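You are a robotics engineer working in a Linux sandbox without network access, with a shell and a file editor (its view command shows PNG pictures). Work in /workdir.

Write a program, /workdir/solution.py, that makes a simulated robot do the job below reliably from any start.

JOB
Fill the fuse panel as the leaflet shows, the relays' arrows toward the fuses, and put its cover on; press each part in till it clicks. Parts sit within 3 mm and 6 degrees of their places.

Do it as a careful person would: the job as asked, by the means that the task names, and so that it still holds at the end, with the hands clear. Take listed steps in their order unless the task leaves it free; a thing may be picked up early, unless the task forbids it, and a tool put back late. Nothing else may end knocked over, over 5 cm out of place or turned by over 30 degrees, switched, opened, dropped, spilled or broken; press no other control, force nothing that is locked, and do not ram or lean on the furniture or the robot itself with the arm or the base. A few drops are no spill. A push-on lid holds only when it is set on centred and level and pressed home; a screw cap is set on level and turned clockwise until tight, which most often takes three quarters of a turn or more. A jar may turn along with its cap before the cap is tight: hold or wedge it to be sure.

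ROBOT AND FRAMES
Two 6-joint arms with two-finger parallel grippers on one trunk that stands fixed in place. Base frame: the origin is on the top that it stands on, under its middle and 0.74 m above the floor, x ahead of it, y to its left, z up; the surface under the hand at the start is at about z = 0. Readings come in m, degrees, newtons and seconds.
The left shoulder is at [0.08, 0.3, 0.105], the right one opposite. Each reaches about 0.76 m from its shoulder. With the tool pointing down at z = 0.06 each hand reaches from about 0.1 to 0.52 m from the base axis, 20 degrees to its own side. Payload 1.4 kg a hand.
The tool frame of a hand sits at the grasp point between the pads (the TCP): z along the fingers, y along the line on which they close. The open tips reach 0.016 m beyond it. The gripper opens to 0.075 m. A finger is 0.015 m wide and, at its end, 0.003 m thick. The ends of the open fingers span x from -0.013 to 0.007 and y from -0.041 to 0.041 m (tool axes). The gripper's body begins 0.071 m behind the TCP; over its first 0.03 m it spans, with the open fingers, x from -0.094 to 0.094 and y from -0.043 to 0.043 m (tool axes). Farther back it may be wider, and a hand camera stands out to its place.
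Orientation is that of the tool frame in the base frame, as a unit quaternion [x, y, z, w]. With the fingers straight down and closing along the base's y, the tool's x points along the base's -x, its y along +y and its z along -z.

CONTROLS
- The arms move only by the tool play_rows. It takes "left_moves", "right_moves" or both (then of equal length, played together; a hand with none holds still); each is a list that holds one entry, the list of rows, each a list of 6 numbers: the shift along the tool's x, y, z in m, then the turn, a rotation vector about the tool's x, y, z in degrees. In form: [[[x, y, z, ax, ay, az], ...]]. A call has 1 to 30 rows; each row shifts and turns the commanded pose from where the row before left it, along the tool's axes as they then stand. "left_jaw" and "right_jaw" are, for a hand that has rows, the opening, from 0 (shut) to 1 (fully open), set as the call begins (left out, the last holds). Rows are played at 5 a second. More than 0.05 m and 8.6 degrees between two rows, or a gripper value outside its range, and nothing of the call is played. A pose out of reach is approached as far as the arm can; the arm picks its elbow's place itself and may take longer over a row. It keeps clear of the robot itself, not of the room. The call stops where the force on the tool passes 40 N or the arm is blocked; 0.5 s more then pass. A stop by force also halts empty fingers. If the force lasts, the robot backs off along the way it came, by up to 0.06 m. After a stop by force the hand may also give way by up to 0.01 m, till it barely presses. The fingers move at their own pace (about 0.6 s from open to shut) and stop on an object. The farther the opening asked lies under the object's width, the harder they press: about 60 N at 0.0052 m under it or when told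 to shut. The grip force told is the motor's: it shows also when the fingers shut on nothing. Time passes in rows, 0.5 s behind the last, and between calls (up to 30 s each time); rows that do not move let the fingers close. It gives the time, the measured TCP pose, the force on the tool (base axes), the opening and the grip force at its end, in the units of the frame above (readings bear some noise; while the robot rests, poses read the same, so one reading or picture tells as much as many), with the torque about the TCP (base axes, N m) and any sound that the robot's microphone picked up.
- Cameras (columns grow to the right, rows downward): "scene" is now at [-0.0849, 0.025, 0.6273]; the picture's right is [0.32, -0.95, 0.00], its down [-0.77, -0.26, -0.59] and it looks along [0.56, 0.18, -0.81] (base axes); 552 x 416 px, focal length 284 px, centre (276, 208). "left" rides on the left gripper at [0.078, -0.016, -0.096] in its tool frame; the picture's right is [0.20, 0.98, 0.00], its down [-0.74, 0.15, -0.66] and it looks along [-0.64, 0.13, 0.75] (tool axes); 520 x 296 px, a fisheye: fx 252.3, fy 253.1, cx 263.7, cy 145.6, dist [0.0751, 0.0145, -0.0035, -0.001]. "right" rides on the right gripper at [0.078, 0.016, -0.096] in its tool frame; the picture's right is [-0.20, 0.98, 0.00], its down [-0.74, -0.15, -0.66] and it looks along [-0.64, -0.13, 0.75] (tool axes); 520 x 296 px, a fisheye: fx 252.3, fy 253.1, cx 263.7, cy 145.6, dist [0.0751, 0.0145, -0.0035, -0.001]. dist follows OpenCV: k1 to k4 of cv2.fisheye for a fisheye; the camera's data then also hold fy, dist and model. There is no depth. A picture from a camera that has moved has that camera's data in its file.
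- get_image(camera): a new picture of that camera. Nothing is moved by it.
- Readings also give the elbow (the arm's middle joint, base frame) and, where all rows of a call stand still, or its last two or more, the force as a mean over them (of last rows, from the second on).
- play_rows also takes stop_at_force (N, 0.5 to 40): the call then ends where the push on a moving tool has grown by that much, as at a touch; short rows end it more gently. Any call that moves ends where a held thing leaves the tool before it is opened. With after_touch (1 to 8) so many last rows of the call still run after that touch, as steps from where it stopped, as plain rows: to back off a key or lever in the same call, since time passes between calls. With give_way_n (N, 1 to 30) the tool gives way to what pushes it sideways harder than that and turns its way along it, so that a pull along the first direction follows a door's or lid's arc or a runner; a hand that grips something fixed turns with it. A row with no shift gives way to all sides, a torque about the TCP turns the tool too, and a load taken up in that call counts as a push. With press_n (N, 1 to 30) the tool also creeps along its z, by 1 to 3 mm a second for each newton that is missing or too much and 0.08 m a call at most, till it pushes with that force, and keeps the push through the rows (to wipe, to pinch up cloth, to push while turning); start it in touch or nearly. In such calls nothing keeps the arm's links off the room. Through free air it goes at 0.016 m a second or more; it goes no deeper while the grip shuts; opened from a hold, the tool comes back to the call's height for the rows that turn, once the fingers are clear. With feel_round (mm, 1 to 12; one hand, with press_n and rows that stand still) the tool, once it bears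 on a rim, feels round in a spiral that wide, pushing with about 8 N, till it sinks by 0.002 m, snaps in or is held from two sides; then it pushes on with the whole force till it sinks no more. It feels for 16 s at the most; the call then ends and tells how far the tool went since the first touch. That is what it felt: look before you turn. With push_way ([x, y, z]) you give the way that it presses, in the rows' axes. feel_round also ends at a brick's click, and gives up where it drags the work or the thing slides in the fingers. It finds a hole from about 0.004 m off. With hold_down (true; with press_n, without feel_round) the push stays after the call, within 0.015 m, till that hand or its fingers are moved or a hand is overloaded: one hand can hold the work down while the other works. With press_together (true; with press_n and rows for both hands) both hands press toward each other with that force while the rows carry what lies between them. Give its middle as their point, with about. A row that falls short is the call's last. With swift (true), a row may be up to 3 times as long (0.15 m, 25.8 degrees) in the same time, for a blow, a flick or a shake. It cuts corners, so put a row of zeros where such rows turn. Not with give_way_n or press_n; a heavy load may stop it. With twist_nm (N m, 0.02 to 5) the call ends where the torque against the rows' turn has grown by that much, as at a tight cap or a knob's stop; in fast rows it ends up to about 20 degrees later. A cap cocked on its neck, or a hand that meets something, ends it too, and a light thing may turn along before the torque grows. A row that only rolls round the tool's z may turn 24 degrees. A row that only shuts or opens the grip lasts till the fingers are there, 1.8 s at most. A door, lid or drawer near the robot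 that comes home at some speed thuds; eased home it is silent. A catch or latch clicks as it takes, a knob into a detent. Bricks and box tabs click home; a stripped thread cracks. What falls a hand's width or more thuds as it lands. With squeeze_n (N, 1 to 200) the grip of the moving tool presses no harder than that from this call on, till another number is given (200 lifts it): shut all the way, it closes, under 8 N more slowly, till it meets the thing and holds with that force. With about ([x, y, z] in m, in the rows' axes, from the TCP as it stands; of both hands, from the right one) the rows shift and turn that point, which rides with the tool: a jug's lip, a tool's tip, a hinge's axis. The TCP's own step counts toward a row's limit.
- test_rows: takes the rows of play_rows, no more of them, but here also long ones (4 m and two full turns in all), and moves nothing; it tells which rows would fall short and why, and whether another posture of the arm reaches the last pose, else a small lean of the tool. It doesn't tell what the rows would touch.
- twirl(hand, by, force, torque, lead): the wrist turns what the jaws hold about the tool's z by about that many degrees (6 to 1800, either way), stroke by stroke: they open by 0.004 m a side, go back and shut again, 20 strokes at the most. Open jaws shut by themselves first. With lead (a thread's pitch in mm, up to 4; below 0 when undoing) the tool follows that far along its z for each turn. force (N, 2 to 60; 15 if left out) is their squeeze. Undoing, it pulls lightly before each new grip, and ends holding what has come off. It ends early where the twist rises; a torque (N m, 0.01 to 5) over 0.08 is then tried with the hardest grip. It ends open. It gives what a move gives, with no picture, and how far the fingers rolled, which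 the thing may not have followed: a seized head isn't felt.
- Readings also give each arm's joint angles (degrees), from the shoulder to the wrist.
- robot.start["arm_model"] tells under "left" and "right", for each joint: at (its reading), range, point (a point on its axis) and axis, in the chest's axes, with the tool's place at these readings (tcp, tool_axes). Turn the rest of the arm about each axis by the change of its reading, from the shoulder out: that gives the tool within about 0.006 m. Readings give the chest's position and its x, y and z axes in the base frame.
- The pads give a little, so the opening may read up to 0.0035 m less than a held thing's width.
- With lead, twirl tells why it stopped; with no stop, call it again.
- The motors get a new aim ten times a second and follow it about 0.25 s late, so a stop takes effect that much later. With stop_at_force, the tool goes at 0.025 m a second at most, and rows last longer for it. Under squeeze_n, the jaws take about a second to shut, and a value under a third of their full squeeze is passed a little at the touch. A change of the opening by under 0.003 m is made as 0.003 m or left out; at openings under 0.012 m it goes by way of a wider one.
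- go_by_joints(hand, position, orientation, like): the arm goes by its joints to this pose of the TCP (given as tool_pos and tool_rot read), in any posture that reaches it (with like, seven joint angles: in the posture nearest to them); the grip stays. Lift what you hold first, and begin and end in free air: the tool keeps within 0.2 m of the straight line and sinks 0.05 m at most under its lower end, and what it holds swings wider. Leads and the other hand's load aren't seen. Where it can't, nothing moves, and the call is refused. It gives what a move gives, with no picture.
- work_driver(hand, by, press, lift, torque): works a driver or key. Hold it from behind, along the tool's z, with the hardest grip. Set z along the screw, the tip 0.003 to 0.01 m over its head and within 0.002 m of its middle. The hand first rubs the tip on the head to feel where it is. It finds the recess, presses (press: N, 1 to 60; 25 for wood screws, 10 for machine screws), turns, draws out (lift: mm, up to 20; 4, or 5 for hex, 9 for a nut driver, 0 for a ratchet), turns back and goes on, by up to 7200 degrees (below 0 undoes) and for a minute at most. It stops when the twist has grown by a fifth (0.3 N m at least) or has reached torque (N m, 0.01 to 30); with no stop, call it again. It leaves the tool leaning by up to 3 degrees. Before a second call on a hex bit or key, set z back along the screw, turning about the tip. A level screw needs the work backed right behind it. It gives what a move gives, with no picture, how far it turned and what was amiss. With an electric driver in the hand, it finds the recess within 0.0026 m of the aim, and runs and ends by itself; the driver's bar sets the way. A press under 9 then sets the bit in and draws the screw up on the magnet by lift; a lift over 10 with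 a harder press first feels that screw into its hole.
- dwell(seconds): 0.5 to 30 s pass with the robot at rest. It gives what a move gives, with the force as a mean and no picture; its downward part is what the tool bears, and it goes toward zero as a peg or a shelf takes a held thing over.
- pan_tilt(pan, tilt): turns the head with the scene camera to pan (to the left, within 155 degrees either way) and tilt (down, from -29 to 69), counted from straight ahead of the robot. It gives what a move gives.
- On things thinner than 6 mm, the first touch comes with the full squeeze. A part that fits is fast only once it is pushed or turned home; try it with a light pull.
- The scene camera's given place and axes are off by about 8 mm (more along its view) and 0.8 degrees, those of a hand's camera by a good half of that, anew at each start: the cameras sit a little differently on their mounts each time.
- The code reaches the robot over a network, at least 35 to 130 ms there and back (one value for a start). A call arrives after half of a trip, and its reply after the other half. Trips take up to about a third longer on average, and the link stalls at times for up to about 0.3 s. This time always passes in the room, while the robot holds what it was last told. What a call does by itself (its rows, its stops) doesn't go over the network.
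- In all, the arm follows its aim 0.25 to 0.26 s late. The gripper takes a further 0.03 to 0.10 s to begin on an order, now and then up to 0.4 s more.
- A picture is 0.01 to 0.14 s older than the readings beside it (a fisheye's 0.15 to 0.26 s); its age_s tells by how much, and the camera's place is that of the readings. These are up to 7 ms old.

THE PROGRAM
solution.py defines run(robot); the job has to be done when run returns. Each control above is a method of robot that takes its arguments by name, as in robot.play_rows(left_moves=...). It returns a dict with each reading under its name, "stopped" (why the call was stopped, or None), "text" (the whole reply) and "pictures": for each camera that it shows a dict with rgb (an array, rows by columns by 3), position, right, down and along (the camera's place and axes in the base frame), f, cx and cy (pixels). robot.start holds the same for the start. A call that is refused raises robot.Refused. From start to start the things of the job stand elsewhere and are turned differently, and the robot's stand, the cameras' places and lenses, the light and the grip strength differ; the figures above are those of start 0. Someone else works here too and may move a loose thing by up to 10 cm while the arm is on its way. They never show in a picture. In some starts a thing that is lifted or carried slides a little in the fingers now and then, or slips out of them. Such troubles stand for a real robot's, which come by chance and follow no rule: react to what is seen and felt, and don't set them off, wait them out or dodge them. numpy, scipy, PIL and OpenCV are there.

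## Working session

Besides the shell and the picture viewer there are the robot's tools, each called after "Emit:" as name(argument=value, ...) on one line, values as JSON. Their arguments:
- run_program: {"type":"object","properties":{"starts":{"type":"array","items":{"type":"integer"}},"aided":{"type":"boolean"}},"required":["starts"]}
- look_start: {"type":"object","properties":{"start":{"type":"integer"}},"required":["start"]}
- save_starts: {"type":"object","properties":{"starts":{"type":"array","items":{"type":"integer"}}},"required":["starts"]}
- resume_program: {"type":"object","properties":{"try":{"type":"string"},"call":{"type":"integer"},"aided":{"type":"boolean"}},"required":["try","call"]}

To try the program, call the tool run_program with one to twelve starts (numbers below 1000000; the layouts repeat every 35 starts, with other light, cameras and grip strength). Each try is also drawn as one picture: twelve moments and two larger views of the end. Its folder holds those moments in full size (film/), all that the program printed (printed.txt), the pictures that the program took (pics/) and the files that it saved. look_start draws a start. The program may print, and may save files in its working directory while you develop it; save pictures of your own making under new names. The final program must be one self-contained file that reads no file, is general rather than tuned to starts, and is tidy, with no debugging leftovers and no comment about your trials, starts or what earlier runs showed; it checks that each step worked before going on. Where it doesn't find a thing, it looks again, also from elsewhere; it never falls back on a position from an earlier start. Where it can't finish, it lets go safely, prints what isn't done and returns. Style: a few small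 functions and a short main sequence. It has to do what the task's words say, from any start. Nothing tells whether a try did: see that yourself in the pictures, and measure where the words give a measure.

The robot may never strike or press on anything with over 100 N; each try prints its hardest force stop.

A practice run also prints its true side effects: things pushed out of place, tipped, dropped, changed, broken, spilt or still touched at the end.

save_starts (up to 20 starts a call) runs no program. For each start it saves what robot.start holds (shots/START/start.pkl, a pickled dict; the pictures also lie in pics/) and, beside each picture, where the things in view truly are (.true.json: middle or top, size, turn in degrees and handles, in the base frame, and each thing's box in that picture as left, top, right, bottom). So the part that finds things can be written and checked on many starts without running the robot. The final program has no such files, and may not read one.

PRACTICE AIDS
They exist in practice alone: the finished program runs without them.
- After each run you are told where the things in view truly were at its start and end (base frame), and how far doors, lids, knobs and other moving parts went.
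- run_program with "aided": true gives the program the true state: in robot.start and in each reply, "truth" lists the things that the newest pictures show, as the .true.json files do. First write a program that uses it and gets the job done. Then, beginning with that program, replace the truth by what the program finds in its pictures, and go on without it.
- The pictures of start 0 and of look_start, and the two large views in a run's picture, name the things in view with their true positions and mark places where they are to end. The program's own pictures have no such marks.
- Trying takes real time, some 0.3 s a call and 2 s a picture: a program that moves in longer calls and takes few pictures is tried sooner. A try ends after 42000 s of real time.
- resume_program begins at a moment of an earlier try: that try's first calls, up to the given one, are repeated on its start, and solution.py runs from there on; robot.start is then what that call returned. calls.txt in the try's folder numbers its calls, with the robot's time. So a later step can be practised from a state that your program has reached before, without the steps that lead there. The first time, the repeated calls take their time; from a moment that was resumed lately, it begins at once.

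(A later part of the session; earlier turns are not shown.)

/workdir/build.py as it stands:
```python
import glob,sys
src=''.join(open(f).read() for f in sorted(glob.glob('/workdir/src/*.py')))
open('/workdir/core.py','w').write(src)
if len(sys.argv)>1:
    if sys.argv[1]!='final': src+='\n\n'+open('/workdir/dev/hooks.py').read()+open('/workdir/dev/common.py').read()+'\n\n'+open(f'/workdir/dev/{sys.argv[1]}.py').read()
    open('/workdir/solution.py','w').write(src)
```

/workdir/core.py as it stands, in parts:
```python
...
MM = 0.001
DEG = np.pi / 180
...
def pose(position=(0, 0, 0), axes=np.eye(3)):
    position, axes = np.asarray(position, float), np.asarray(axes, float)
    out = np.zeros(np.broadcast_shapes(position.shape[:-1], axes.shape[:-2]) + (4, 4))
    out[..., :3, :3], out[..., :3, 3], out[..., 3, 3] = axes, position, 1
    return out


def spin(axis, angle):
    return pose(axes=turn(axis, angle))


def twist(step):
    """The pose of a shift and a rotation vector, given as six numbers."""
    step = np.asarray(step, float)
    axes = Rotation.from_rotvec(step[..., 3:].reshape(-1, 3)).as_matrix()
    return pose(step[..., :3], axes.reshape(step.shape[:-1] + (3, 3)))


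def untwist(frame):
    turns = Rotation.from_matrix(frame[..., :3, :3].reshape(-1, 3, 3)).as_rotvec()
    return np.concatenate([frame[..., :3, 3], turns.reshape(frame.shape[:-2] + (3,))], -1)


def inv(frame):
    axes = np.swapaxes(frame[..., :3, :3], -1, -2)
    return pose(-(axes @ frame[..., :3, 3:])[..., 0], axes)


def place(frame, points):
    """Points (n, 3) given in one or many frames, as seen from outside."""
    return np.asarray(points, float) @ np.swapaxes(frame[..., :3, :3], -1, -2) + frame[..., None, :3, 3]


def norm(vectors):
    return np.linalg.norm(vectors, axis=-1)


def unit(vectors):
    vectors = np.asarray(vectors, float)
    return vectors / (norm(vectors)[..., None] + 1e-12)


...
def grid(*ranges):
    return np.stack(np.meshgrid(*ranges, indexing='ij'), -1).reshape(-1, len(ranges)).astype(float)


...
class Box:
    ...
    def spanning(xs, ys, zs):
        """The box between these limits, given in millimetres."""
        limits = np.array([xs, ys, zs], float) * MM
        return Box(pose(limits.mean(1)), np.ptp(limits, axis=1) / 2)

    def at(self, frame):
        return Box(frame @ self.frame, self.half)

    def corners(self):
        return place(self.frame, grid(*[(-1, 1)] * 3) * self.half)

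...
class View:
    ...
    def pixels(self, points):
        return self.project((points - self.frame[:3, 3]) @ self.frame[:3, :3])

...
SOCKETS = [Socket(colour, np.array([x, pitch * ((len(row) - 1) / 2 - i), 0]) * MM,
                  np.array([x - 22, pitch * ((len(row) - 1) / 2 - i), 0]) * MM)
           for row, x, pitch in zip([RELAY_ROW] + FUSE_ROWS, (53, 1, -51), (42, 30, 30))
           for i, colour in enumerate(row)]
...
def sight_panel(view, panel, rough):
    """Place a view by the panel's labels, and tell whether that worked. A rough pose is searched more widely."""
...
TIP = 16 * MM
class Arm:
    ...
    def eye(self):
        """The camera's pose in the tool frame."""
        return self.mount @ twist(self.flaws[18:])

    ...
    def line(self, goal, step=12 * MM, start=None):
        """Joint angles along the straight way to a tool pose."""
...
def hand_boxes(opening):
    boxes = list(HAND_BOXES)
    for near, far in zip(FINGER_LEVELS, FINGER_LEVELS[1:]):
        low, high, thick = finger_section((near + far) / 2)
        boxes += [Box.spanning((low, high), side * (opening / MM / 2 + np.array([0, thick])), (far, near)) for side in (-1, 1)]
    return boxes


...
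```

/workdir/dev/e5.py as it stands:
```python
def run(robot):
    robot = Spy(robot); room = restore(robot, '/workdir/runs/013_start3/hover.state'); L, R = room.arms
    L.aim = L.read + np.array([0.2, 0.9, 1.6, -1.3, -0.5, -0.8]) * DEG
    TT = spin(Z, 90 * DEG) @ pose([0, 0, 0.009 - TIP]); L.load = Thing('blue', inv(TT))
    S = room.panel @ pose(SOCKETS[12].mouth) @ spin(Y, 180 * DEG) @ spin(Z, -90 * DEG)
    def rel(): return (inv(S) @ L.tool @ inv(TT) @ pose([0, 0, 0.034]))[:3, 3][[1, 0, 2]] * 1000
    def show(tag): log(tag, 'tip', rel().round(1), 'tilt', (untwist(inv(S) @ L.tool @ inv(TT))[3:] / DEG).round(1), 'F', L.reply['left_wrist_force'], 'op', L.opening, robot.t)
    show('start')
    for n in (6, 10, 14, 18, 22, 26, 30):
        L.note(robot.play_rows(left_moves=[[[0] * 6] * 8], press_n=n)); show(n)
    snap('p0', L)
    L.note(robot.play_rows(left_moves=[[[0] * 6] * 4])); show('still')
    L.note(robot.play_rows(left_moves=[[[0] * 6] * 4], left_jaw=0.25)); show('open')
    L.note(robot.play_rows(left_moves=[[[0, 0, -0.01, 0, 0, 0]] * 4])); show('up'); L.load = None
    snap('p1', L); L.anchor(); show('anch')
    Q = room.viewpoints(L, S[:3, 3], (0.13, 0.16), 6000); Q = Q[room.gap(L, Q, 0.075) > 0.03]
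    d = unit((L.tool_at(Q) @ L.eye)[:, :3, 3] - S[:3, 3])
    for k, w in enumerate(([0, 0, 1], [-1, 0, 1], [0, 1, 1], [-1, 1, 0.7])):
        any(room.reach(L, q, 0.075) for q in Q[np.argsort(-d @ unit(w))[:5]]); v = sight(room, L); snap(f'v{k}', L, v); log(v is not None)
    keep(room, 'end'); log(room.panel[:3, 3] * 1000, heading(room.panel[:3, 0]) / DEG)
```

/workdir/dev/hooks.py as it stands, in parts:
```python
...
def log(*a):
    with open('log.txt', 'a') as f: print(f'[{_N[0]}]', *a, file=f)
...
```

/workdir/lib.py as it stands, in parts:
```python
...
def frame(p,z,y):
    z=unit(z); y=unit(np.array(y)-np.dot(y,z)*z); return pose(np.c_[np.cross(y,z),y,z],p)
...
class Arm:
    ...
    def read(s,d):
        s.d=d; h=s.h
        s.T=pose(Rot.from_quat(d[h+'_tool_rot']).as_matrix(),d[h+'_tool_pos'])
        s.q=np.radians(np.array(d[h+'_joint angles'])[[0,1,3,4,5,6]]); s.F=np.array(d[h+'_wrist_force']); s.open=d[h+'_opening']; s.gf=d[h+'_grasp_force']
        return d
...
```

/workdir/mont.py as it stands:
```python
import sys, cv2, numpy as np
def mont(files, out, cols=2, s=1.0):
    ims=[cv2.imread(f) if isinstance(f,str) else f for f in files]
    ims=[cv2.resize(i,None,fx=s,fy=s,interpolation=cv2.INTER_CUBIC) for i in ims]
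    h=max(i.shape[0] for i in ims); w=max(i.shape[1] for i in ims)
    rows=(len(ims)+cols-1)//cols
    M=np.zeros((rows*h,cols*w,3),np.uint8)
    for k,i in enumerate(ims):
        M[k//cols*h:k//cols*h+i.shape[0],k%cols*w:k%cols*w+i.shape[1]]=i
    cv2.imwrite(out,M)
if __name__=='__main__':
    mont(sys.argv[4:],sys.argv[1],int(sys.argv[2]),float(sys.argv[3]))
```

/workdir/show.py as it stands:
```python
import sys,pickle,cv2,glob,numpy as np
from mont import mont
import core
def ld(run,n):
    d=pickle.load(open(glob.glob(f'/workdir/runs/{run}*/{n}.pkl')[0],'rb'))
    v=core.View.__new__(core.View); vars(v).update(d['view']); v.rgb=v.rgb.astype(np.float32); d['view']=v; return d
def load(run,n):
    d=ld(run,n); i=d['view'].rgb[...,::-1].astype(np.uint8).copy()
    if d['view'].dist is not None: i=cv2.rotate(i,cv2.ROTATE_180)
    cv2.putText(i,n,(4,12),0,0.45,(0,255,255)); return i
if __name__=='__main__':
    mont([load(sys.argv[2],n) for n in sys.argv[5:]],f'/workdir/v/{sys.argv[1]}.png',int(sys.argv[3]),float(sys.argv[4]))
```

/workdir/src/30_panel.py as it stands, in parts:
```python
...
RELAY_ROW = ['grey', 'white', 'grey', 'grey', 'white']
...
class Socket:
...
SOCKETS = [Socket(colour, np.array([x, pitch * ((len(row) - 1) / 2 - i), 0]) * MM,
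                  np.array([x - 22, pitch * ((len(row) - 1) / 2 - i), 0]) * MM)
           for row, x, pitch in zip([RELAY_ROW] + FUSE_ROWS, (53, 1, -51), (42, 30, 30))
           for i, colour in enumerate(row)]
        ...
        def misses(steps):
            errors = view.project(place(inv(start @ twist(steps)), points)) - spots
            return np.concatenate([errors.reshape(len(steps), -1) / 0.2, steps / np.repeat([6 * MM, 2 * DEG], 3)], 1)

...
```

View /workdir/v/a.png

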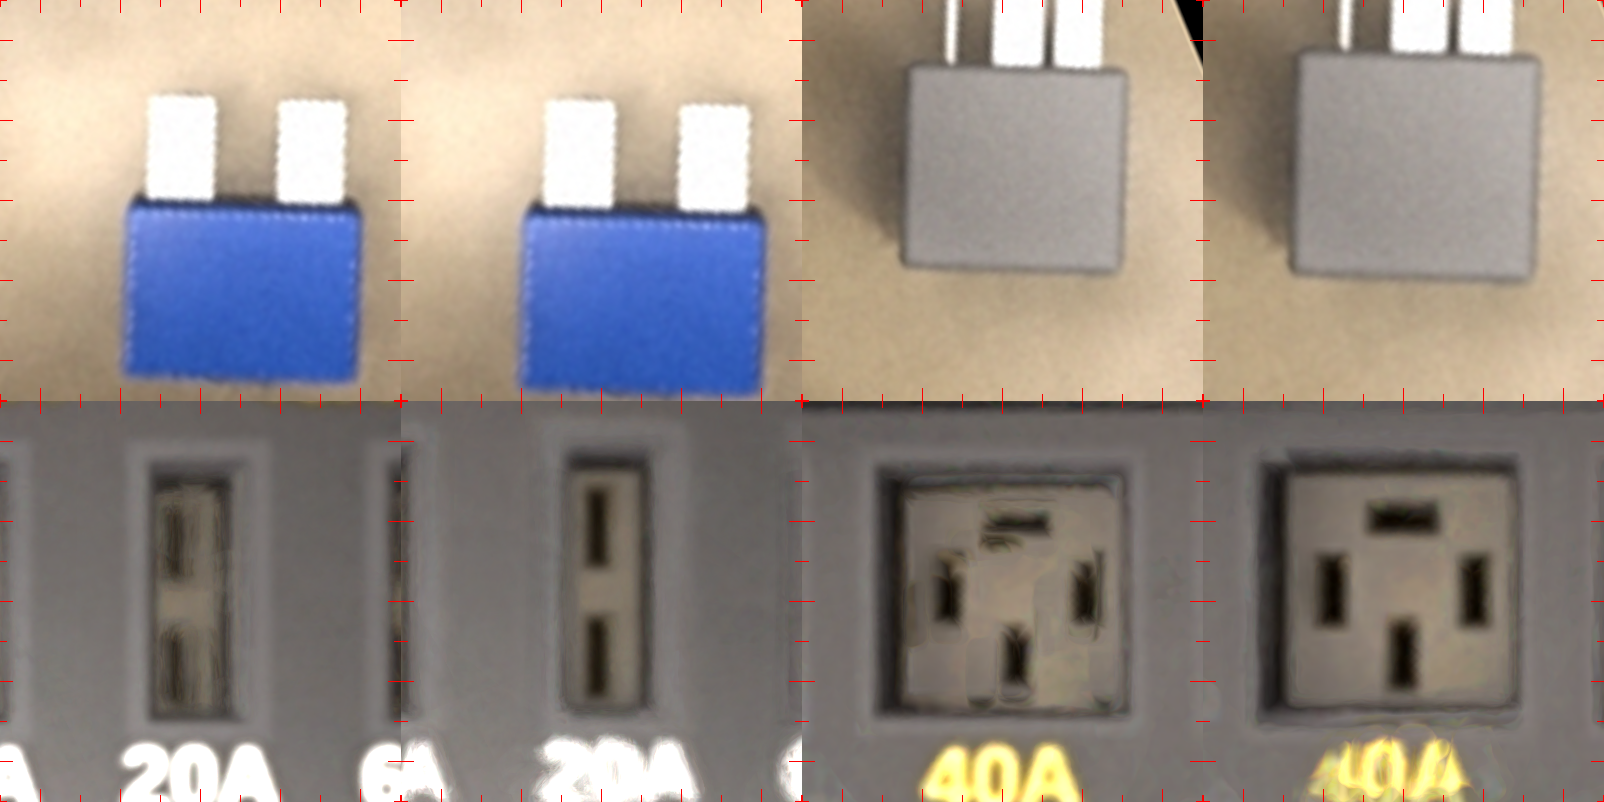

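```bash
cd /workdir; cat > ov.py <<'E'
from show import *
from core import *
def draw(v,boxes,centre,half=45,s=4,gamma=0.7,cols=None,lines=()):
    c=v.pixels(np.asarray(centre,float)); x0,y0=c-half
    M=np.array([[s,0,-x0*s],[0,s,-y0*s]],float)
    im=cv2.warpAffine(((np.clip(v.rgb,0,255)/255)**gamma*255).astype(np.uint8)[...,::-1].copy(),M,(2*half*s,2*half*s),flags=cv2.INTER_CUBIC)
    for n,b in enumerate(boxes):
        P=(v.pixels(b.corners())-[x0,y0])*s
        for i in range(8):
            for k in (1,2,4):
                if not i&k: cv2.line(im,tuple((P[i]*16).astype(int)),tuple((P[i|k]*16).astype(int)),(cols[n] if cols else (0,255,255)),1,cv2.LINE_AA,4)
    return cv2.rotate(im,cv2.ROTATE_180) if v.dist is not None else im
E
cat > t7.py <<'E'
from ov import *
st=pickle.load(open('runs/013_start3/hover.state','rb')); P=st['panel']
ims=[]
for r,n in (('013','i1'),('013','i2'),('014','p0'),('014','p1')):
    d=ld(r,n); v=d['view']; g=v.frame.copy(); print(sight_panel(v,P,False),(untwist(inv(g)@v.frame)*np.repeat([1000,57],3)).round(1))
    S=P@pose(SOCKETS[12].mouth+[0.001,0,0])
    ims.append(draw(v,[Box.spanning((-15.5,15.5),(-5.2,5.2),(0,0)).at(S),Box.spanning((-14.6,14.6),(-4.5,4.5),(21.6,21.6)).at(S)],place(S,[[0,0,0.012]])[0],40,5,0.55))
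mont(ims,'v/a.png',4,1)
E
rm v/a.png; python3 t7.py
```

```text
True [ 0.1 -0.3 -0.3 -0.   0.2  0. ]
True [ 0.1  0.1 -0.5 -0.   0.3  0. ]
True [-0.3  3.5 -3.7 -0.4 -0.3 -0.5]
True [ 0.3  0.4 -0.5  0.1  0.1 -0.2]
```

View /workdir/v/a.png

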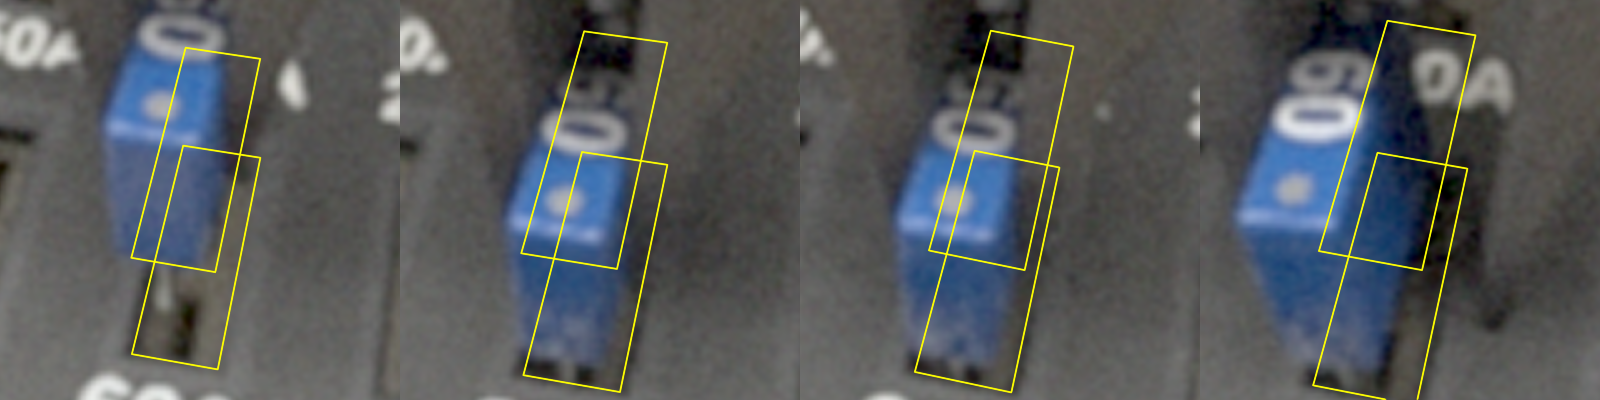

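```bash
cd /workdir; cat > src/35_parts.py <<'E'


# ---------------------------------------------------------------- the parts and how they look

class Shape:
    """Boxes, the first of them the body, with points on their edges and on the body's faces."""

    def __init__(self, boxes):
        self.boxes = boxes
        self.half = boxes[0].half
        self.length = max(box.corners()[:, 2].max() for box in boxes)
        edges, faces = [], []
        for box, (i, j, k), (u, v) in itertools.product(boxes, ((0, 1, 2), (1, 2, 0), (2, 0, 1)), grid((-1, 1), (-1, 1))):
            along, first, second = np.eye(3)[[i, j, k]] * [[1], [u], [v]]
            count = min(round(box.half[i] / (1.8 * MM)), 12)
            for share in (np.arange(count) + 0.5) / max(count, 1) * 2 - 1:
                spot = box.frame[:3, 3] + (share * along + first + second) * box.half
                edges.append((spot, along, first, second, [box is boxes[0]] * 3))
            if box is boxes[0]:
                faces += [(box.frame[:3, 3] + (side * along + 0.6 * (first + second)) * box.half, side * along) for side in (-1, 1)]
        self.edges, self.faces = np.swapaxes(np.array(edges, float), 0, 1), np.swapaxes(np.array(faces), 0, 1)


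# A part's frame lies in the middle of its head, with z toward the blades. A relay's arrow points along x.
FUSE = Shape([Box.spanning((-4.45, 4.45), (-14.6, 14.6), (0, 21.6))]
             + [Box.spanning((-0.4, 0.4), (y - 4, y + 4), (21.6, 34.3)) for y in (-8.1, 8.1)])
RELAY = Shape([Box.spanning((-14, 14), (-14, 14), (0, 26)), Box.spanning((-9.4, -8.6), (-3.2, 3.2), (26, 38))]
              + [Box.spanning((x - 3.2, x + 3.2), (y - 0.4, y + 0.4), (26, 38)) for x, y in ((0, -9), (0, 9), (8, 0))])


@dataclass(eq=False)
class Thing:
    colour: str
    frame: np.ndarray

    @property
    def shape(self):
        return RELAY if self.colour in RELAY_ROW else FUSE

    @property
    def boxes(self):
        return self.shape.boxes

    @property
    def middle(self):
        return place(self.frame, [self.boxes[0].frame[:3, 3]])[0]


def entry(box, origins, rays):
    """How far each ray runs before it enters the box, in units of its own length; infinite if it misses."""
    starts, steps = (origins - box.frame[:3, 3]) @ box.frame[:3, :3], rays @ box.frame[:3, :3] + 1e-12
    near = (-np.sign(steps) * box.half - starts) / steps
    far = (np.sign(steps) * box.half - starts) / steps
    return np.where(far.min(-1) > np.maximum(near.max(-1), 0), near.max(-1), np.inf)


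def sample(image, pixels):
    flat = pixels.reshape(-1, pixels.shape[-2], 2).astype(np.float32)
    return cv2.remap(image, flat, None, cv2.INTER_LINEAR).reshape(pixels.shape[:-1] + image.shape[2:])


class Evidence:
    """What one view tells about a thing near a spot: edges, the thing's colour, and what hides it."""

    def __init__(self, view, spot, likeness, screens):
        self.view, self.likeness = view, likeness.astype(np.float32)
        tones = np.log(cv2.GaussianBlur(view.rgb, (0, 0), 0.7) + 15)
        dx, dy = (cv2.Sobel(tones, cv2.CV_32F, *order, scale=1 / 8) for order in ((1, 0), (0, 1)))
        dx, dy = (np.dstack([d.mean(-1), 2 * (d - d.mean(-1, keepdims=True))]) for d in (dx, dy))
        self.slopes = np.dstack([(dx * dx - dy * dy).sum(-1), 2 * (dx * dy).sum(-1)])
        self.depth = np.zeros(view.rgb.shape[:2], np.float32)
        radius = 0.06 * view.focal[0] / norm(spot - view.frame[:3, 3])
        (left, top), (right, bottom) = np.clip(view.pixels(spot) + [[-radius], [radius]], 1, np.array(self.depth.shape[::-1]) - 1).astype(int)
        if right > left and bottom > top:
            rays = view.rays(grid(range(top, bottom, 2), range(left, right, 2))[:, ::-1])
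            depth = np.min([np.full(len(rays), 9.)] + [entry(box, view.frame[:3, 3], rays) for box in screens], 0)
            depth = depth.reshape(len(range(top, bottom, 2)), -1).repeat(2, 0).repeat(2, 1)
            self.depth[top:bottom, left:right] = cv2.erode(depth, np.ones((4, 4)))[:bottom - top, :right - left]

    def in_sight(self, points):
        pixels = self.view.pixels(points)
        return pixels, sample(self.depth, pixels.round()) > norm(points - self.view.frame[:3, 3]) - 2 * MM

    def support(self, shape, frames):
        """For each frame: how well the edges in sight are met, their weight, and the body's likeness in colour."""
        spots, along, first, second, body = shape.edges
        toward = place(inv(frames), [self.view.frame[:3, 3]]) - spots
        facing = [(toward * side).sum(-1) > 0 for side in (first, second)]
        weights = np.where(facing[0] ^ facing[1], 1, 0.5 * facing[0] * body[:, 0])
        weights *= (body[:, 0] > 0) | np.isinf(entry(shape.boxes[0], spots, toward))
        pixels, seen = self.in_sight(place(frames, spots))
        run = self.view.pixels(place(frames, spots + along * MM)) - pixels
        weights *= seen * np.minimum(norm(run), 2) / 2
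        (u, v), slopes = np.moveaxis(unit(run), -1, 0), sample(self.slopes, pixels)
        strength = np.sqrt(np.maximum(slopes[..., 0] * (v * v - u * u) - slopes[..., 1] * 2 * u * v, 0))
        met = strength / (strength + 0.05) + 0.5 * np.minimum(strength, 0.5)
        spots, outward = shape.faces
        pixels, seen = self.in_sight(place(frames, spots))
        share = seen * np.maximum((unit(place(inv(frames), [self.view.frame[:3, 3]]) - spots) * outward).sum(-1), 0)
        return (met * weights).sum(-1), weights.sum(-1), (sample(self.likeness, pixels) * share).sum(-1) / (share.sum(-1) + 0.1)


def agreement(evidence, shape, frames):
    """How well the shape in each of these frames explains the views."""
    total = 0
    for one in evidence:
        met, weight, likeness = one.support(shape, frames)
        total = total + met - 0.3 * weight + 0.25 * np.minimum(weight, 60) * (likeness - 0.5)
    return total


def refine(evidence, shape, frame, spread, rounds=14, count=200):
    """The best frame near the given one, and its score. The spread (six numbers) is about the body's middle."""
    random, middle = np.random.default_rng(0), shape.boxes[0].frame
    free, spread = np.flatnonzero(spread), np.asarray(spread, float)
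    mean, cloud = np.zeros(len(free)), np.eye(len(free))
    for _ in range(rounds):
        draws = mean + random.normal(0, 1, (count, len(free))) @ np.linalg.cholesky(cloud).T
        steps = np.zeros((count, 6))
        steps[:, free] = draws * spread[free]
        frames = frame @ middle @ twist(steps) @ inv(middle)
        scores = agreement(evidence, shape, frames) - 0.25 * (draws ** 2).sum(1)
        elite = draws[np.argsort(-scores)[:count // 10]]
        cloud = 0.25 * cloud + 0.75 * (elite - mean).T @ (elite - mean) / len(elite) + 1e-6 * np.eye(len(free))
        mean = elite.mean(0)
    return frames[scores.argmax()], scores.max()
E
python3 - <<'E'
s=open('/workdir/dev/common.py').read()
s=s[s.index("COL = "):]
open('/workdir/dev/common.py','w').write(s)
s=open('/workdir/src/30_panel.py').read()
s=s.replace("np.array([x - 22,","np.array([x - 23,").replace("(53, 1, -51)","(52, 0, -52)")
open('/workdir/src/30_panel.py','w').write(s)
E
python3 build.py; cat > t8.py <<'E'
from ov import *
import time
np.set_printoptions(precision=1,suppress=True,linewidth=170)
def blue(v): return np.clip((v.rgb[...,2]/(v.rgb[...,0]+10)-1.1)*2,0,1)
def ev(d,spot,others=()): return Evidence(d['view'],spot,blue(d['view']),[b.at(o['tool']) for o in (d,*others) for b in hand_boxes(o['opening'])])
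U=np.repeat([MM,DEG],3); ims=[]
d=ld('012','grip'); G=pose([0,0,0.016])@spin(Y,90*DEG)@pose([0,0,-0.013]); F0=d['tool']@inv(G)
for n in ('grip','lift','hr0'):
    d=ld('012',n); F0=d['tool']@inv(G); t=time.time()
    F,s=refine([ev(d,F0[:3,3])],FUSE,F0,np.array([3,1,5,2,6,2])*U); print(n,untwist(inv(F0)@F)/U,s,time.time()-t); ims.append(draw(d['view'],[b.at(F) for b in FUSE.boxes],F[:3,3],50,3))
g,t=ld('012','hr0'),ld('012','hl0')
F2,s=refine([ev(t,F[:3,3],[g])],FUSE,F,np.array([2,2,2,2,2,2])*U); print('taker view',untwist(inv(F)@F2)/U,s); ims.append(draw(t['view'],[b.at(F2) for b in FUSE.boxes],F[:3,3],50,3))
g,t=ld('012','hr3'),ld('012','hl3'); TT=spin(Z,90*DEG)@pose([0,0,0.009-TIP]); F0=t['tool']@inv(TT)
for E in ([ev(g,F0[:3,3],[t])],[ev(t,F0[:3,3],[g])],[ev(g,F0[:3,3],[t]),ev(t,F0[:3,3],[g])]):
    F,s=refine(E,FUSE,F0,np.array([1,5,6,5,1,1])*U); print('held',untwist(inv(F0)@F)/U,s)
for d in (g,t): ims.append(draw(d['view'],[b.at(F) for b in FUSE.boxes],F[:3,3],50,3))
H=inv(t['tool'])@F
P=pickle.load(open('runs/013_start3/hover.state','rb'))['panel']@pose([0.002,0,0]); S=P@pose(SOCKETS[12].mouth)@spin(Y,180*DEG)@spin(Z,-90*DEG)
for r,n in (('013','i1'),('013','i2'),('014','p0')):
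    d=ld(r,n); sight_panel(d['view'],P,False); T=d['view'].frame@inv(d['eye']); print(n,untwist(inv(S)@T@H@pose([0,0,0.0343]))/U)
    if n!='p0': ims.append(draw(d['view'],[b.at(T@H) for b in FUSE.boxes],S[:3,3]+0.015*Z,50,3))
mont(ims,'v/a.png',4,1)
E
rm v/a.png; python3 t8.py
```

```text
grip [ 0.  0. -0.  0. -0. -0.] -2.2589917354098556e-06 0.17590546607971191
lift [ 0.  0. -0.  0. -0. -0.] -2.2589917354098556e-06 0.16917991638183594
hr0 [ 0.  0. -0.  0. -0. -0.] -2.2589917354098556e-06 0.16917681694030762
taker view [ 0.  0. -0.  0. -0. -0.] -2.2589917354098556e-06
held [ 0.  0. -0.  0. -0. -0.] -2.2589917354098556e-06
held [ 0.  0. -0.  0. -0. -0.] -2.2589917354098556e-06
held [ 0.  0. -0.  0. -0. -0.] -2.2589917354098556e-06
i1 [-0.2  1.4 -3.4 -0.  -0.1 -0.1]
i2 [-0.1  0.4 16.4  0.  -0.1 -0.1]
p0 [ 0.7  0.4 16.4  0.6  3.7 -0.4]
```

```bash
cd /workdir && ls && wc -l src/*.py dev/*.py && cat src/10_geom.py src/20_cam.py
```

```text
__pycache__
build.py
cal0.pkl
cal1.pkl
cal2.pkl
core.py
crop.py
dev
kin.py
lib.py
mont.py
ov.py
pan0.py
pan1.py
pan2.py
pan3.py
pan4.py
panels.pkl
pics
runs
shots
show.py
solution.py
src
start0
t1.py
t2.py
t3.py
t4.py
t5.py
t6.py
t7.py
t8.py
v
vis.py
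  111 src/10_geom.py
   62 src/20_cam.py
  111 src/30_panel.py
  126 src/35_parts.py
  197 src/40_arm.py
  183 src/50_room.py
   29 dev/common.py
   33 dev/e1.py
   32 dev/e2.py
   33 dev/e2b.py
   25 dev/e3.py
   18 dev/e4.py
   20 dev/e5.py
   38 dev/hooks.py
 1018 total
"""Fill the fuse panel as the leaflet shows and put its cover on."""
import itertools
from dataclasses import dataclass

import cv2
import numpy as np
from scipy.spatial.transform import Rotation

MM = 0.001
DEG = np.pi / 180
X, Y, Z = np.eye(3)


class Trouble(Exception):
    """A step did not work out; the message says which."""


# ---------------------------------------------------------------- poses and boxes

def turn(axis, angle):
    """Rotation matrices about a fixed unit axis."""
    k = np.cross(np.eye(3), axis)
    angle = np.asarray(angle, float)[..., None, None]
    return np.eye(3) + np.sin(angle) * k + (1 - np.cos(angle)) * (k @ k)


def pose(position=(0, 0, 0), axes=np.eye(3)):
    position, axes = np.asarray(position, float), np.asarray(axes, float)
    out = np.zeros(np.broadcast_shapes(position.shape[:-1], axes.shape[:-2]) + (4, 4))
    out[..., :3, :3], out[..., :3, 3], out[..., 3, 3] = axes, position, 1
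    return out


def spin(axis, angle):
    return pose(axes=turn(axis, angle))


def twist(step):
    """The pose of a shift and a rotation vector, given as six numbers."""
    step = np.asarray(step, float)
    axes = Rotation.from_rotvec(step[..., 3:].reshape(-1, 3)).as_matrix()
    return pose(step[..., :3], axes.reshape(step.shape[:-1] + (3, 3)))


def untwist(frame):
    turns = Rotation.from_matrix(frame[..., :3, :3].reshape(-1, 3, 3)).as_rotvec()
    return np.concatenate([frame[..., :3, 3], turns.reshape(frame.shape[:-2] + (3,))], -1)


def inv(frame):
    axes = np.swapaxes(frame[..., :3, :3], -1, -2)
    return pose(-(axes @ frame[..., :3, 3:])[..., 0], axes)


def place(frame, points):
    """Points (n, 3) given in one or many frames, as seen from outside."""
    return np.asarray(points, float) @ np.swapaxes(frame[..., :3, :3], -1, -2) + frame[..., None, :3, 3]


def norm(vectors):
    return np.linalg.norm(vectors, axis=-1)


def unit(vectors):
    vectors = np.asarray(vectors, float)
    return vectors / (norm(vectors)[..., None] + 1e-12)


def wrap(angle):
    return (angle + np.pi) % (2 * np.pi) - np.pi


def heading(vector):
    return np.arctan2(vector[..., 1], vector[..., 0])


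def grid(*ranges):
    return np.stack(np.meshgrid(*ranges, indexing='ij'), -1).reshape(-1, len(ranges)).astype(float)


@dataclass
class Box:
    frame: np.ndarray
    half: np.ndarray

    @staticmethod
    def spanning(xs, ys, zs):
        """The box between these limits, given in millimetres."""
        limits = np.array([xs, ys, zs], float) * MM
        return Box(pose(limits.mean(1)), np.ptp(limits, axis=1) / 2)

    def at(self, frame):
        return Box(frame @ self.frame, self.half)

    def corners(self):
        return place(self.frame, grid(*[(-1, 1)] * 3) * self.half)

    def distance(self, points):
        out = np.abs((points - self.frame[:3, 3]) @ self.frame[:3, :3]) - self.half
        return norm(np.maximum(out, 0)) + np.minimum(out.max(-1), 0)


def fit(residuals, guess, steps, rounds=6):
    """Gauss-Newton; residuals maps many parameter vectors at once to rows of errors."""
    guess = np.array(guess, float)
    for _ in range(rounds):
        errors = residuals(guess + np.r_[[np.zeros(len(guess))], np.diag(steps)])
        weight = (1 + (errors[0] / 2) ** 2) ** -0.5
        slopes = (errors[1:] - errors[0]).T * weight[:, None]
        guess -= np.linalg.lstsq(slopes, errors[0] * weight, rcond=None)[0] * steps
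    return guess


# ---------------------------------------------------------------- pictures

class View:
    """A picture together with the best known pose of its camera."""

    def __init__(self, picture, frame=None):
        self.rgb = np.asarray(picture['rgb'], np.float32)
        self.focal = np.array([picture['f'], picture.get('fy', picture['f'])])
        self.centre = np.array([picture['cx'], picture['cy']])
        self.dist = picture.get('dist')
        if frame is None:
            axes = np.array([picture['right'], picture['down'], picture['along']]).T
            frame = pose(picture['position'], Rotation.from_matrix(axes).as_matrix())
        self.frame = frame

    def stretch(self, angle):
        return 1 + angle ** 2 * np.polyval(self.dist[::-1], angle ** 2)

    def project(self, local):
        if self.dist is None:
            return local[..., :2] / np.maximum(local[..., 2:], 1e-3) * self.focal + self.centre
        radius = norm(local[..., :2])[..., None] + 1e-12
        angle = np.minimum(np.arctan2(radius, local[..., 2:]), 1.5)
        return local[..., :2] / radius * angle * self.stretch(angle) * self.focal + self.centre

    def pixels(self, points):
        return self.project((points - self.frame[:3, 3]) @ self.frame[:3, :3])

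    def rays(self, pixels):
        flat = (np.asarray(pixels, float) - self.centre) / self.focal
        depth = np.ones(flat.shape[:-1] + (1,))
        if self.dist is not None:
            angle = bent = norm(flat)[..., None] + 1e-12
            for _ in range(10):
                angle = bent / self.stretch(angle)
            flat, depth = flat / bent * np.sin(angle), np.cos(angle)
        return unit(np.concatenate([flat, depth], -1)) @ self.frame[:3, :3].T

    def on_level(self, pixels, height):
        rays = self.rays(pixels)
        return self.frame[:3, 3] + rays * (height - self.frame[2, 3]) / np.minimum(rays[..., 2:], -1e-3)

    def shows(self, pixels, margin=0):
        return ((pixels >= margin) & (pixels <= np.array(self.rgb.shape[1::-1]) - 1 - margin)).all(-1)

    def flatten(self, image, frame, half, step):
        """The plane z = 0 of a frame as a map: rows run along its x, columns along its y."""
        xs, ys = (np.arange(-round(h / step), round(h / step) + 1) * step for h in half)
        spots = self.pixels(place(frame, grid(xs, ys, [0]))).reshape(len(xs), len(ys), 2)
        return cv2.remap(image, spots.astype(np.float32), None, cv2.INTER_CUBIC)


def peak(scores):
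    """The best score of a match and its offset from the middle, in fractions of cells."""
    cell = np.array(np.unravel_index(scores.argmax(), scores.shape))
    if (cell == 0).any() or (cell == np.array(scores.shape) - 1).any():
        return 0, np.zeros(2)
    i, j = cell
    fine = [(a - c) / (2 * (a - 2 * b + c) - 1e-9) for a, b, c in (scores[i - 1:i + 2, j], scores[i, j - 1:j + 2])]
    return scores[i, j], cell + fine - (np.array(scores.shape) - 1) / 2
```

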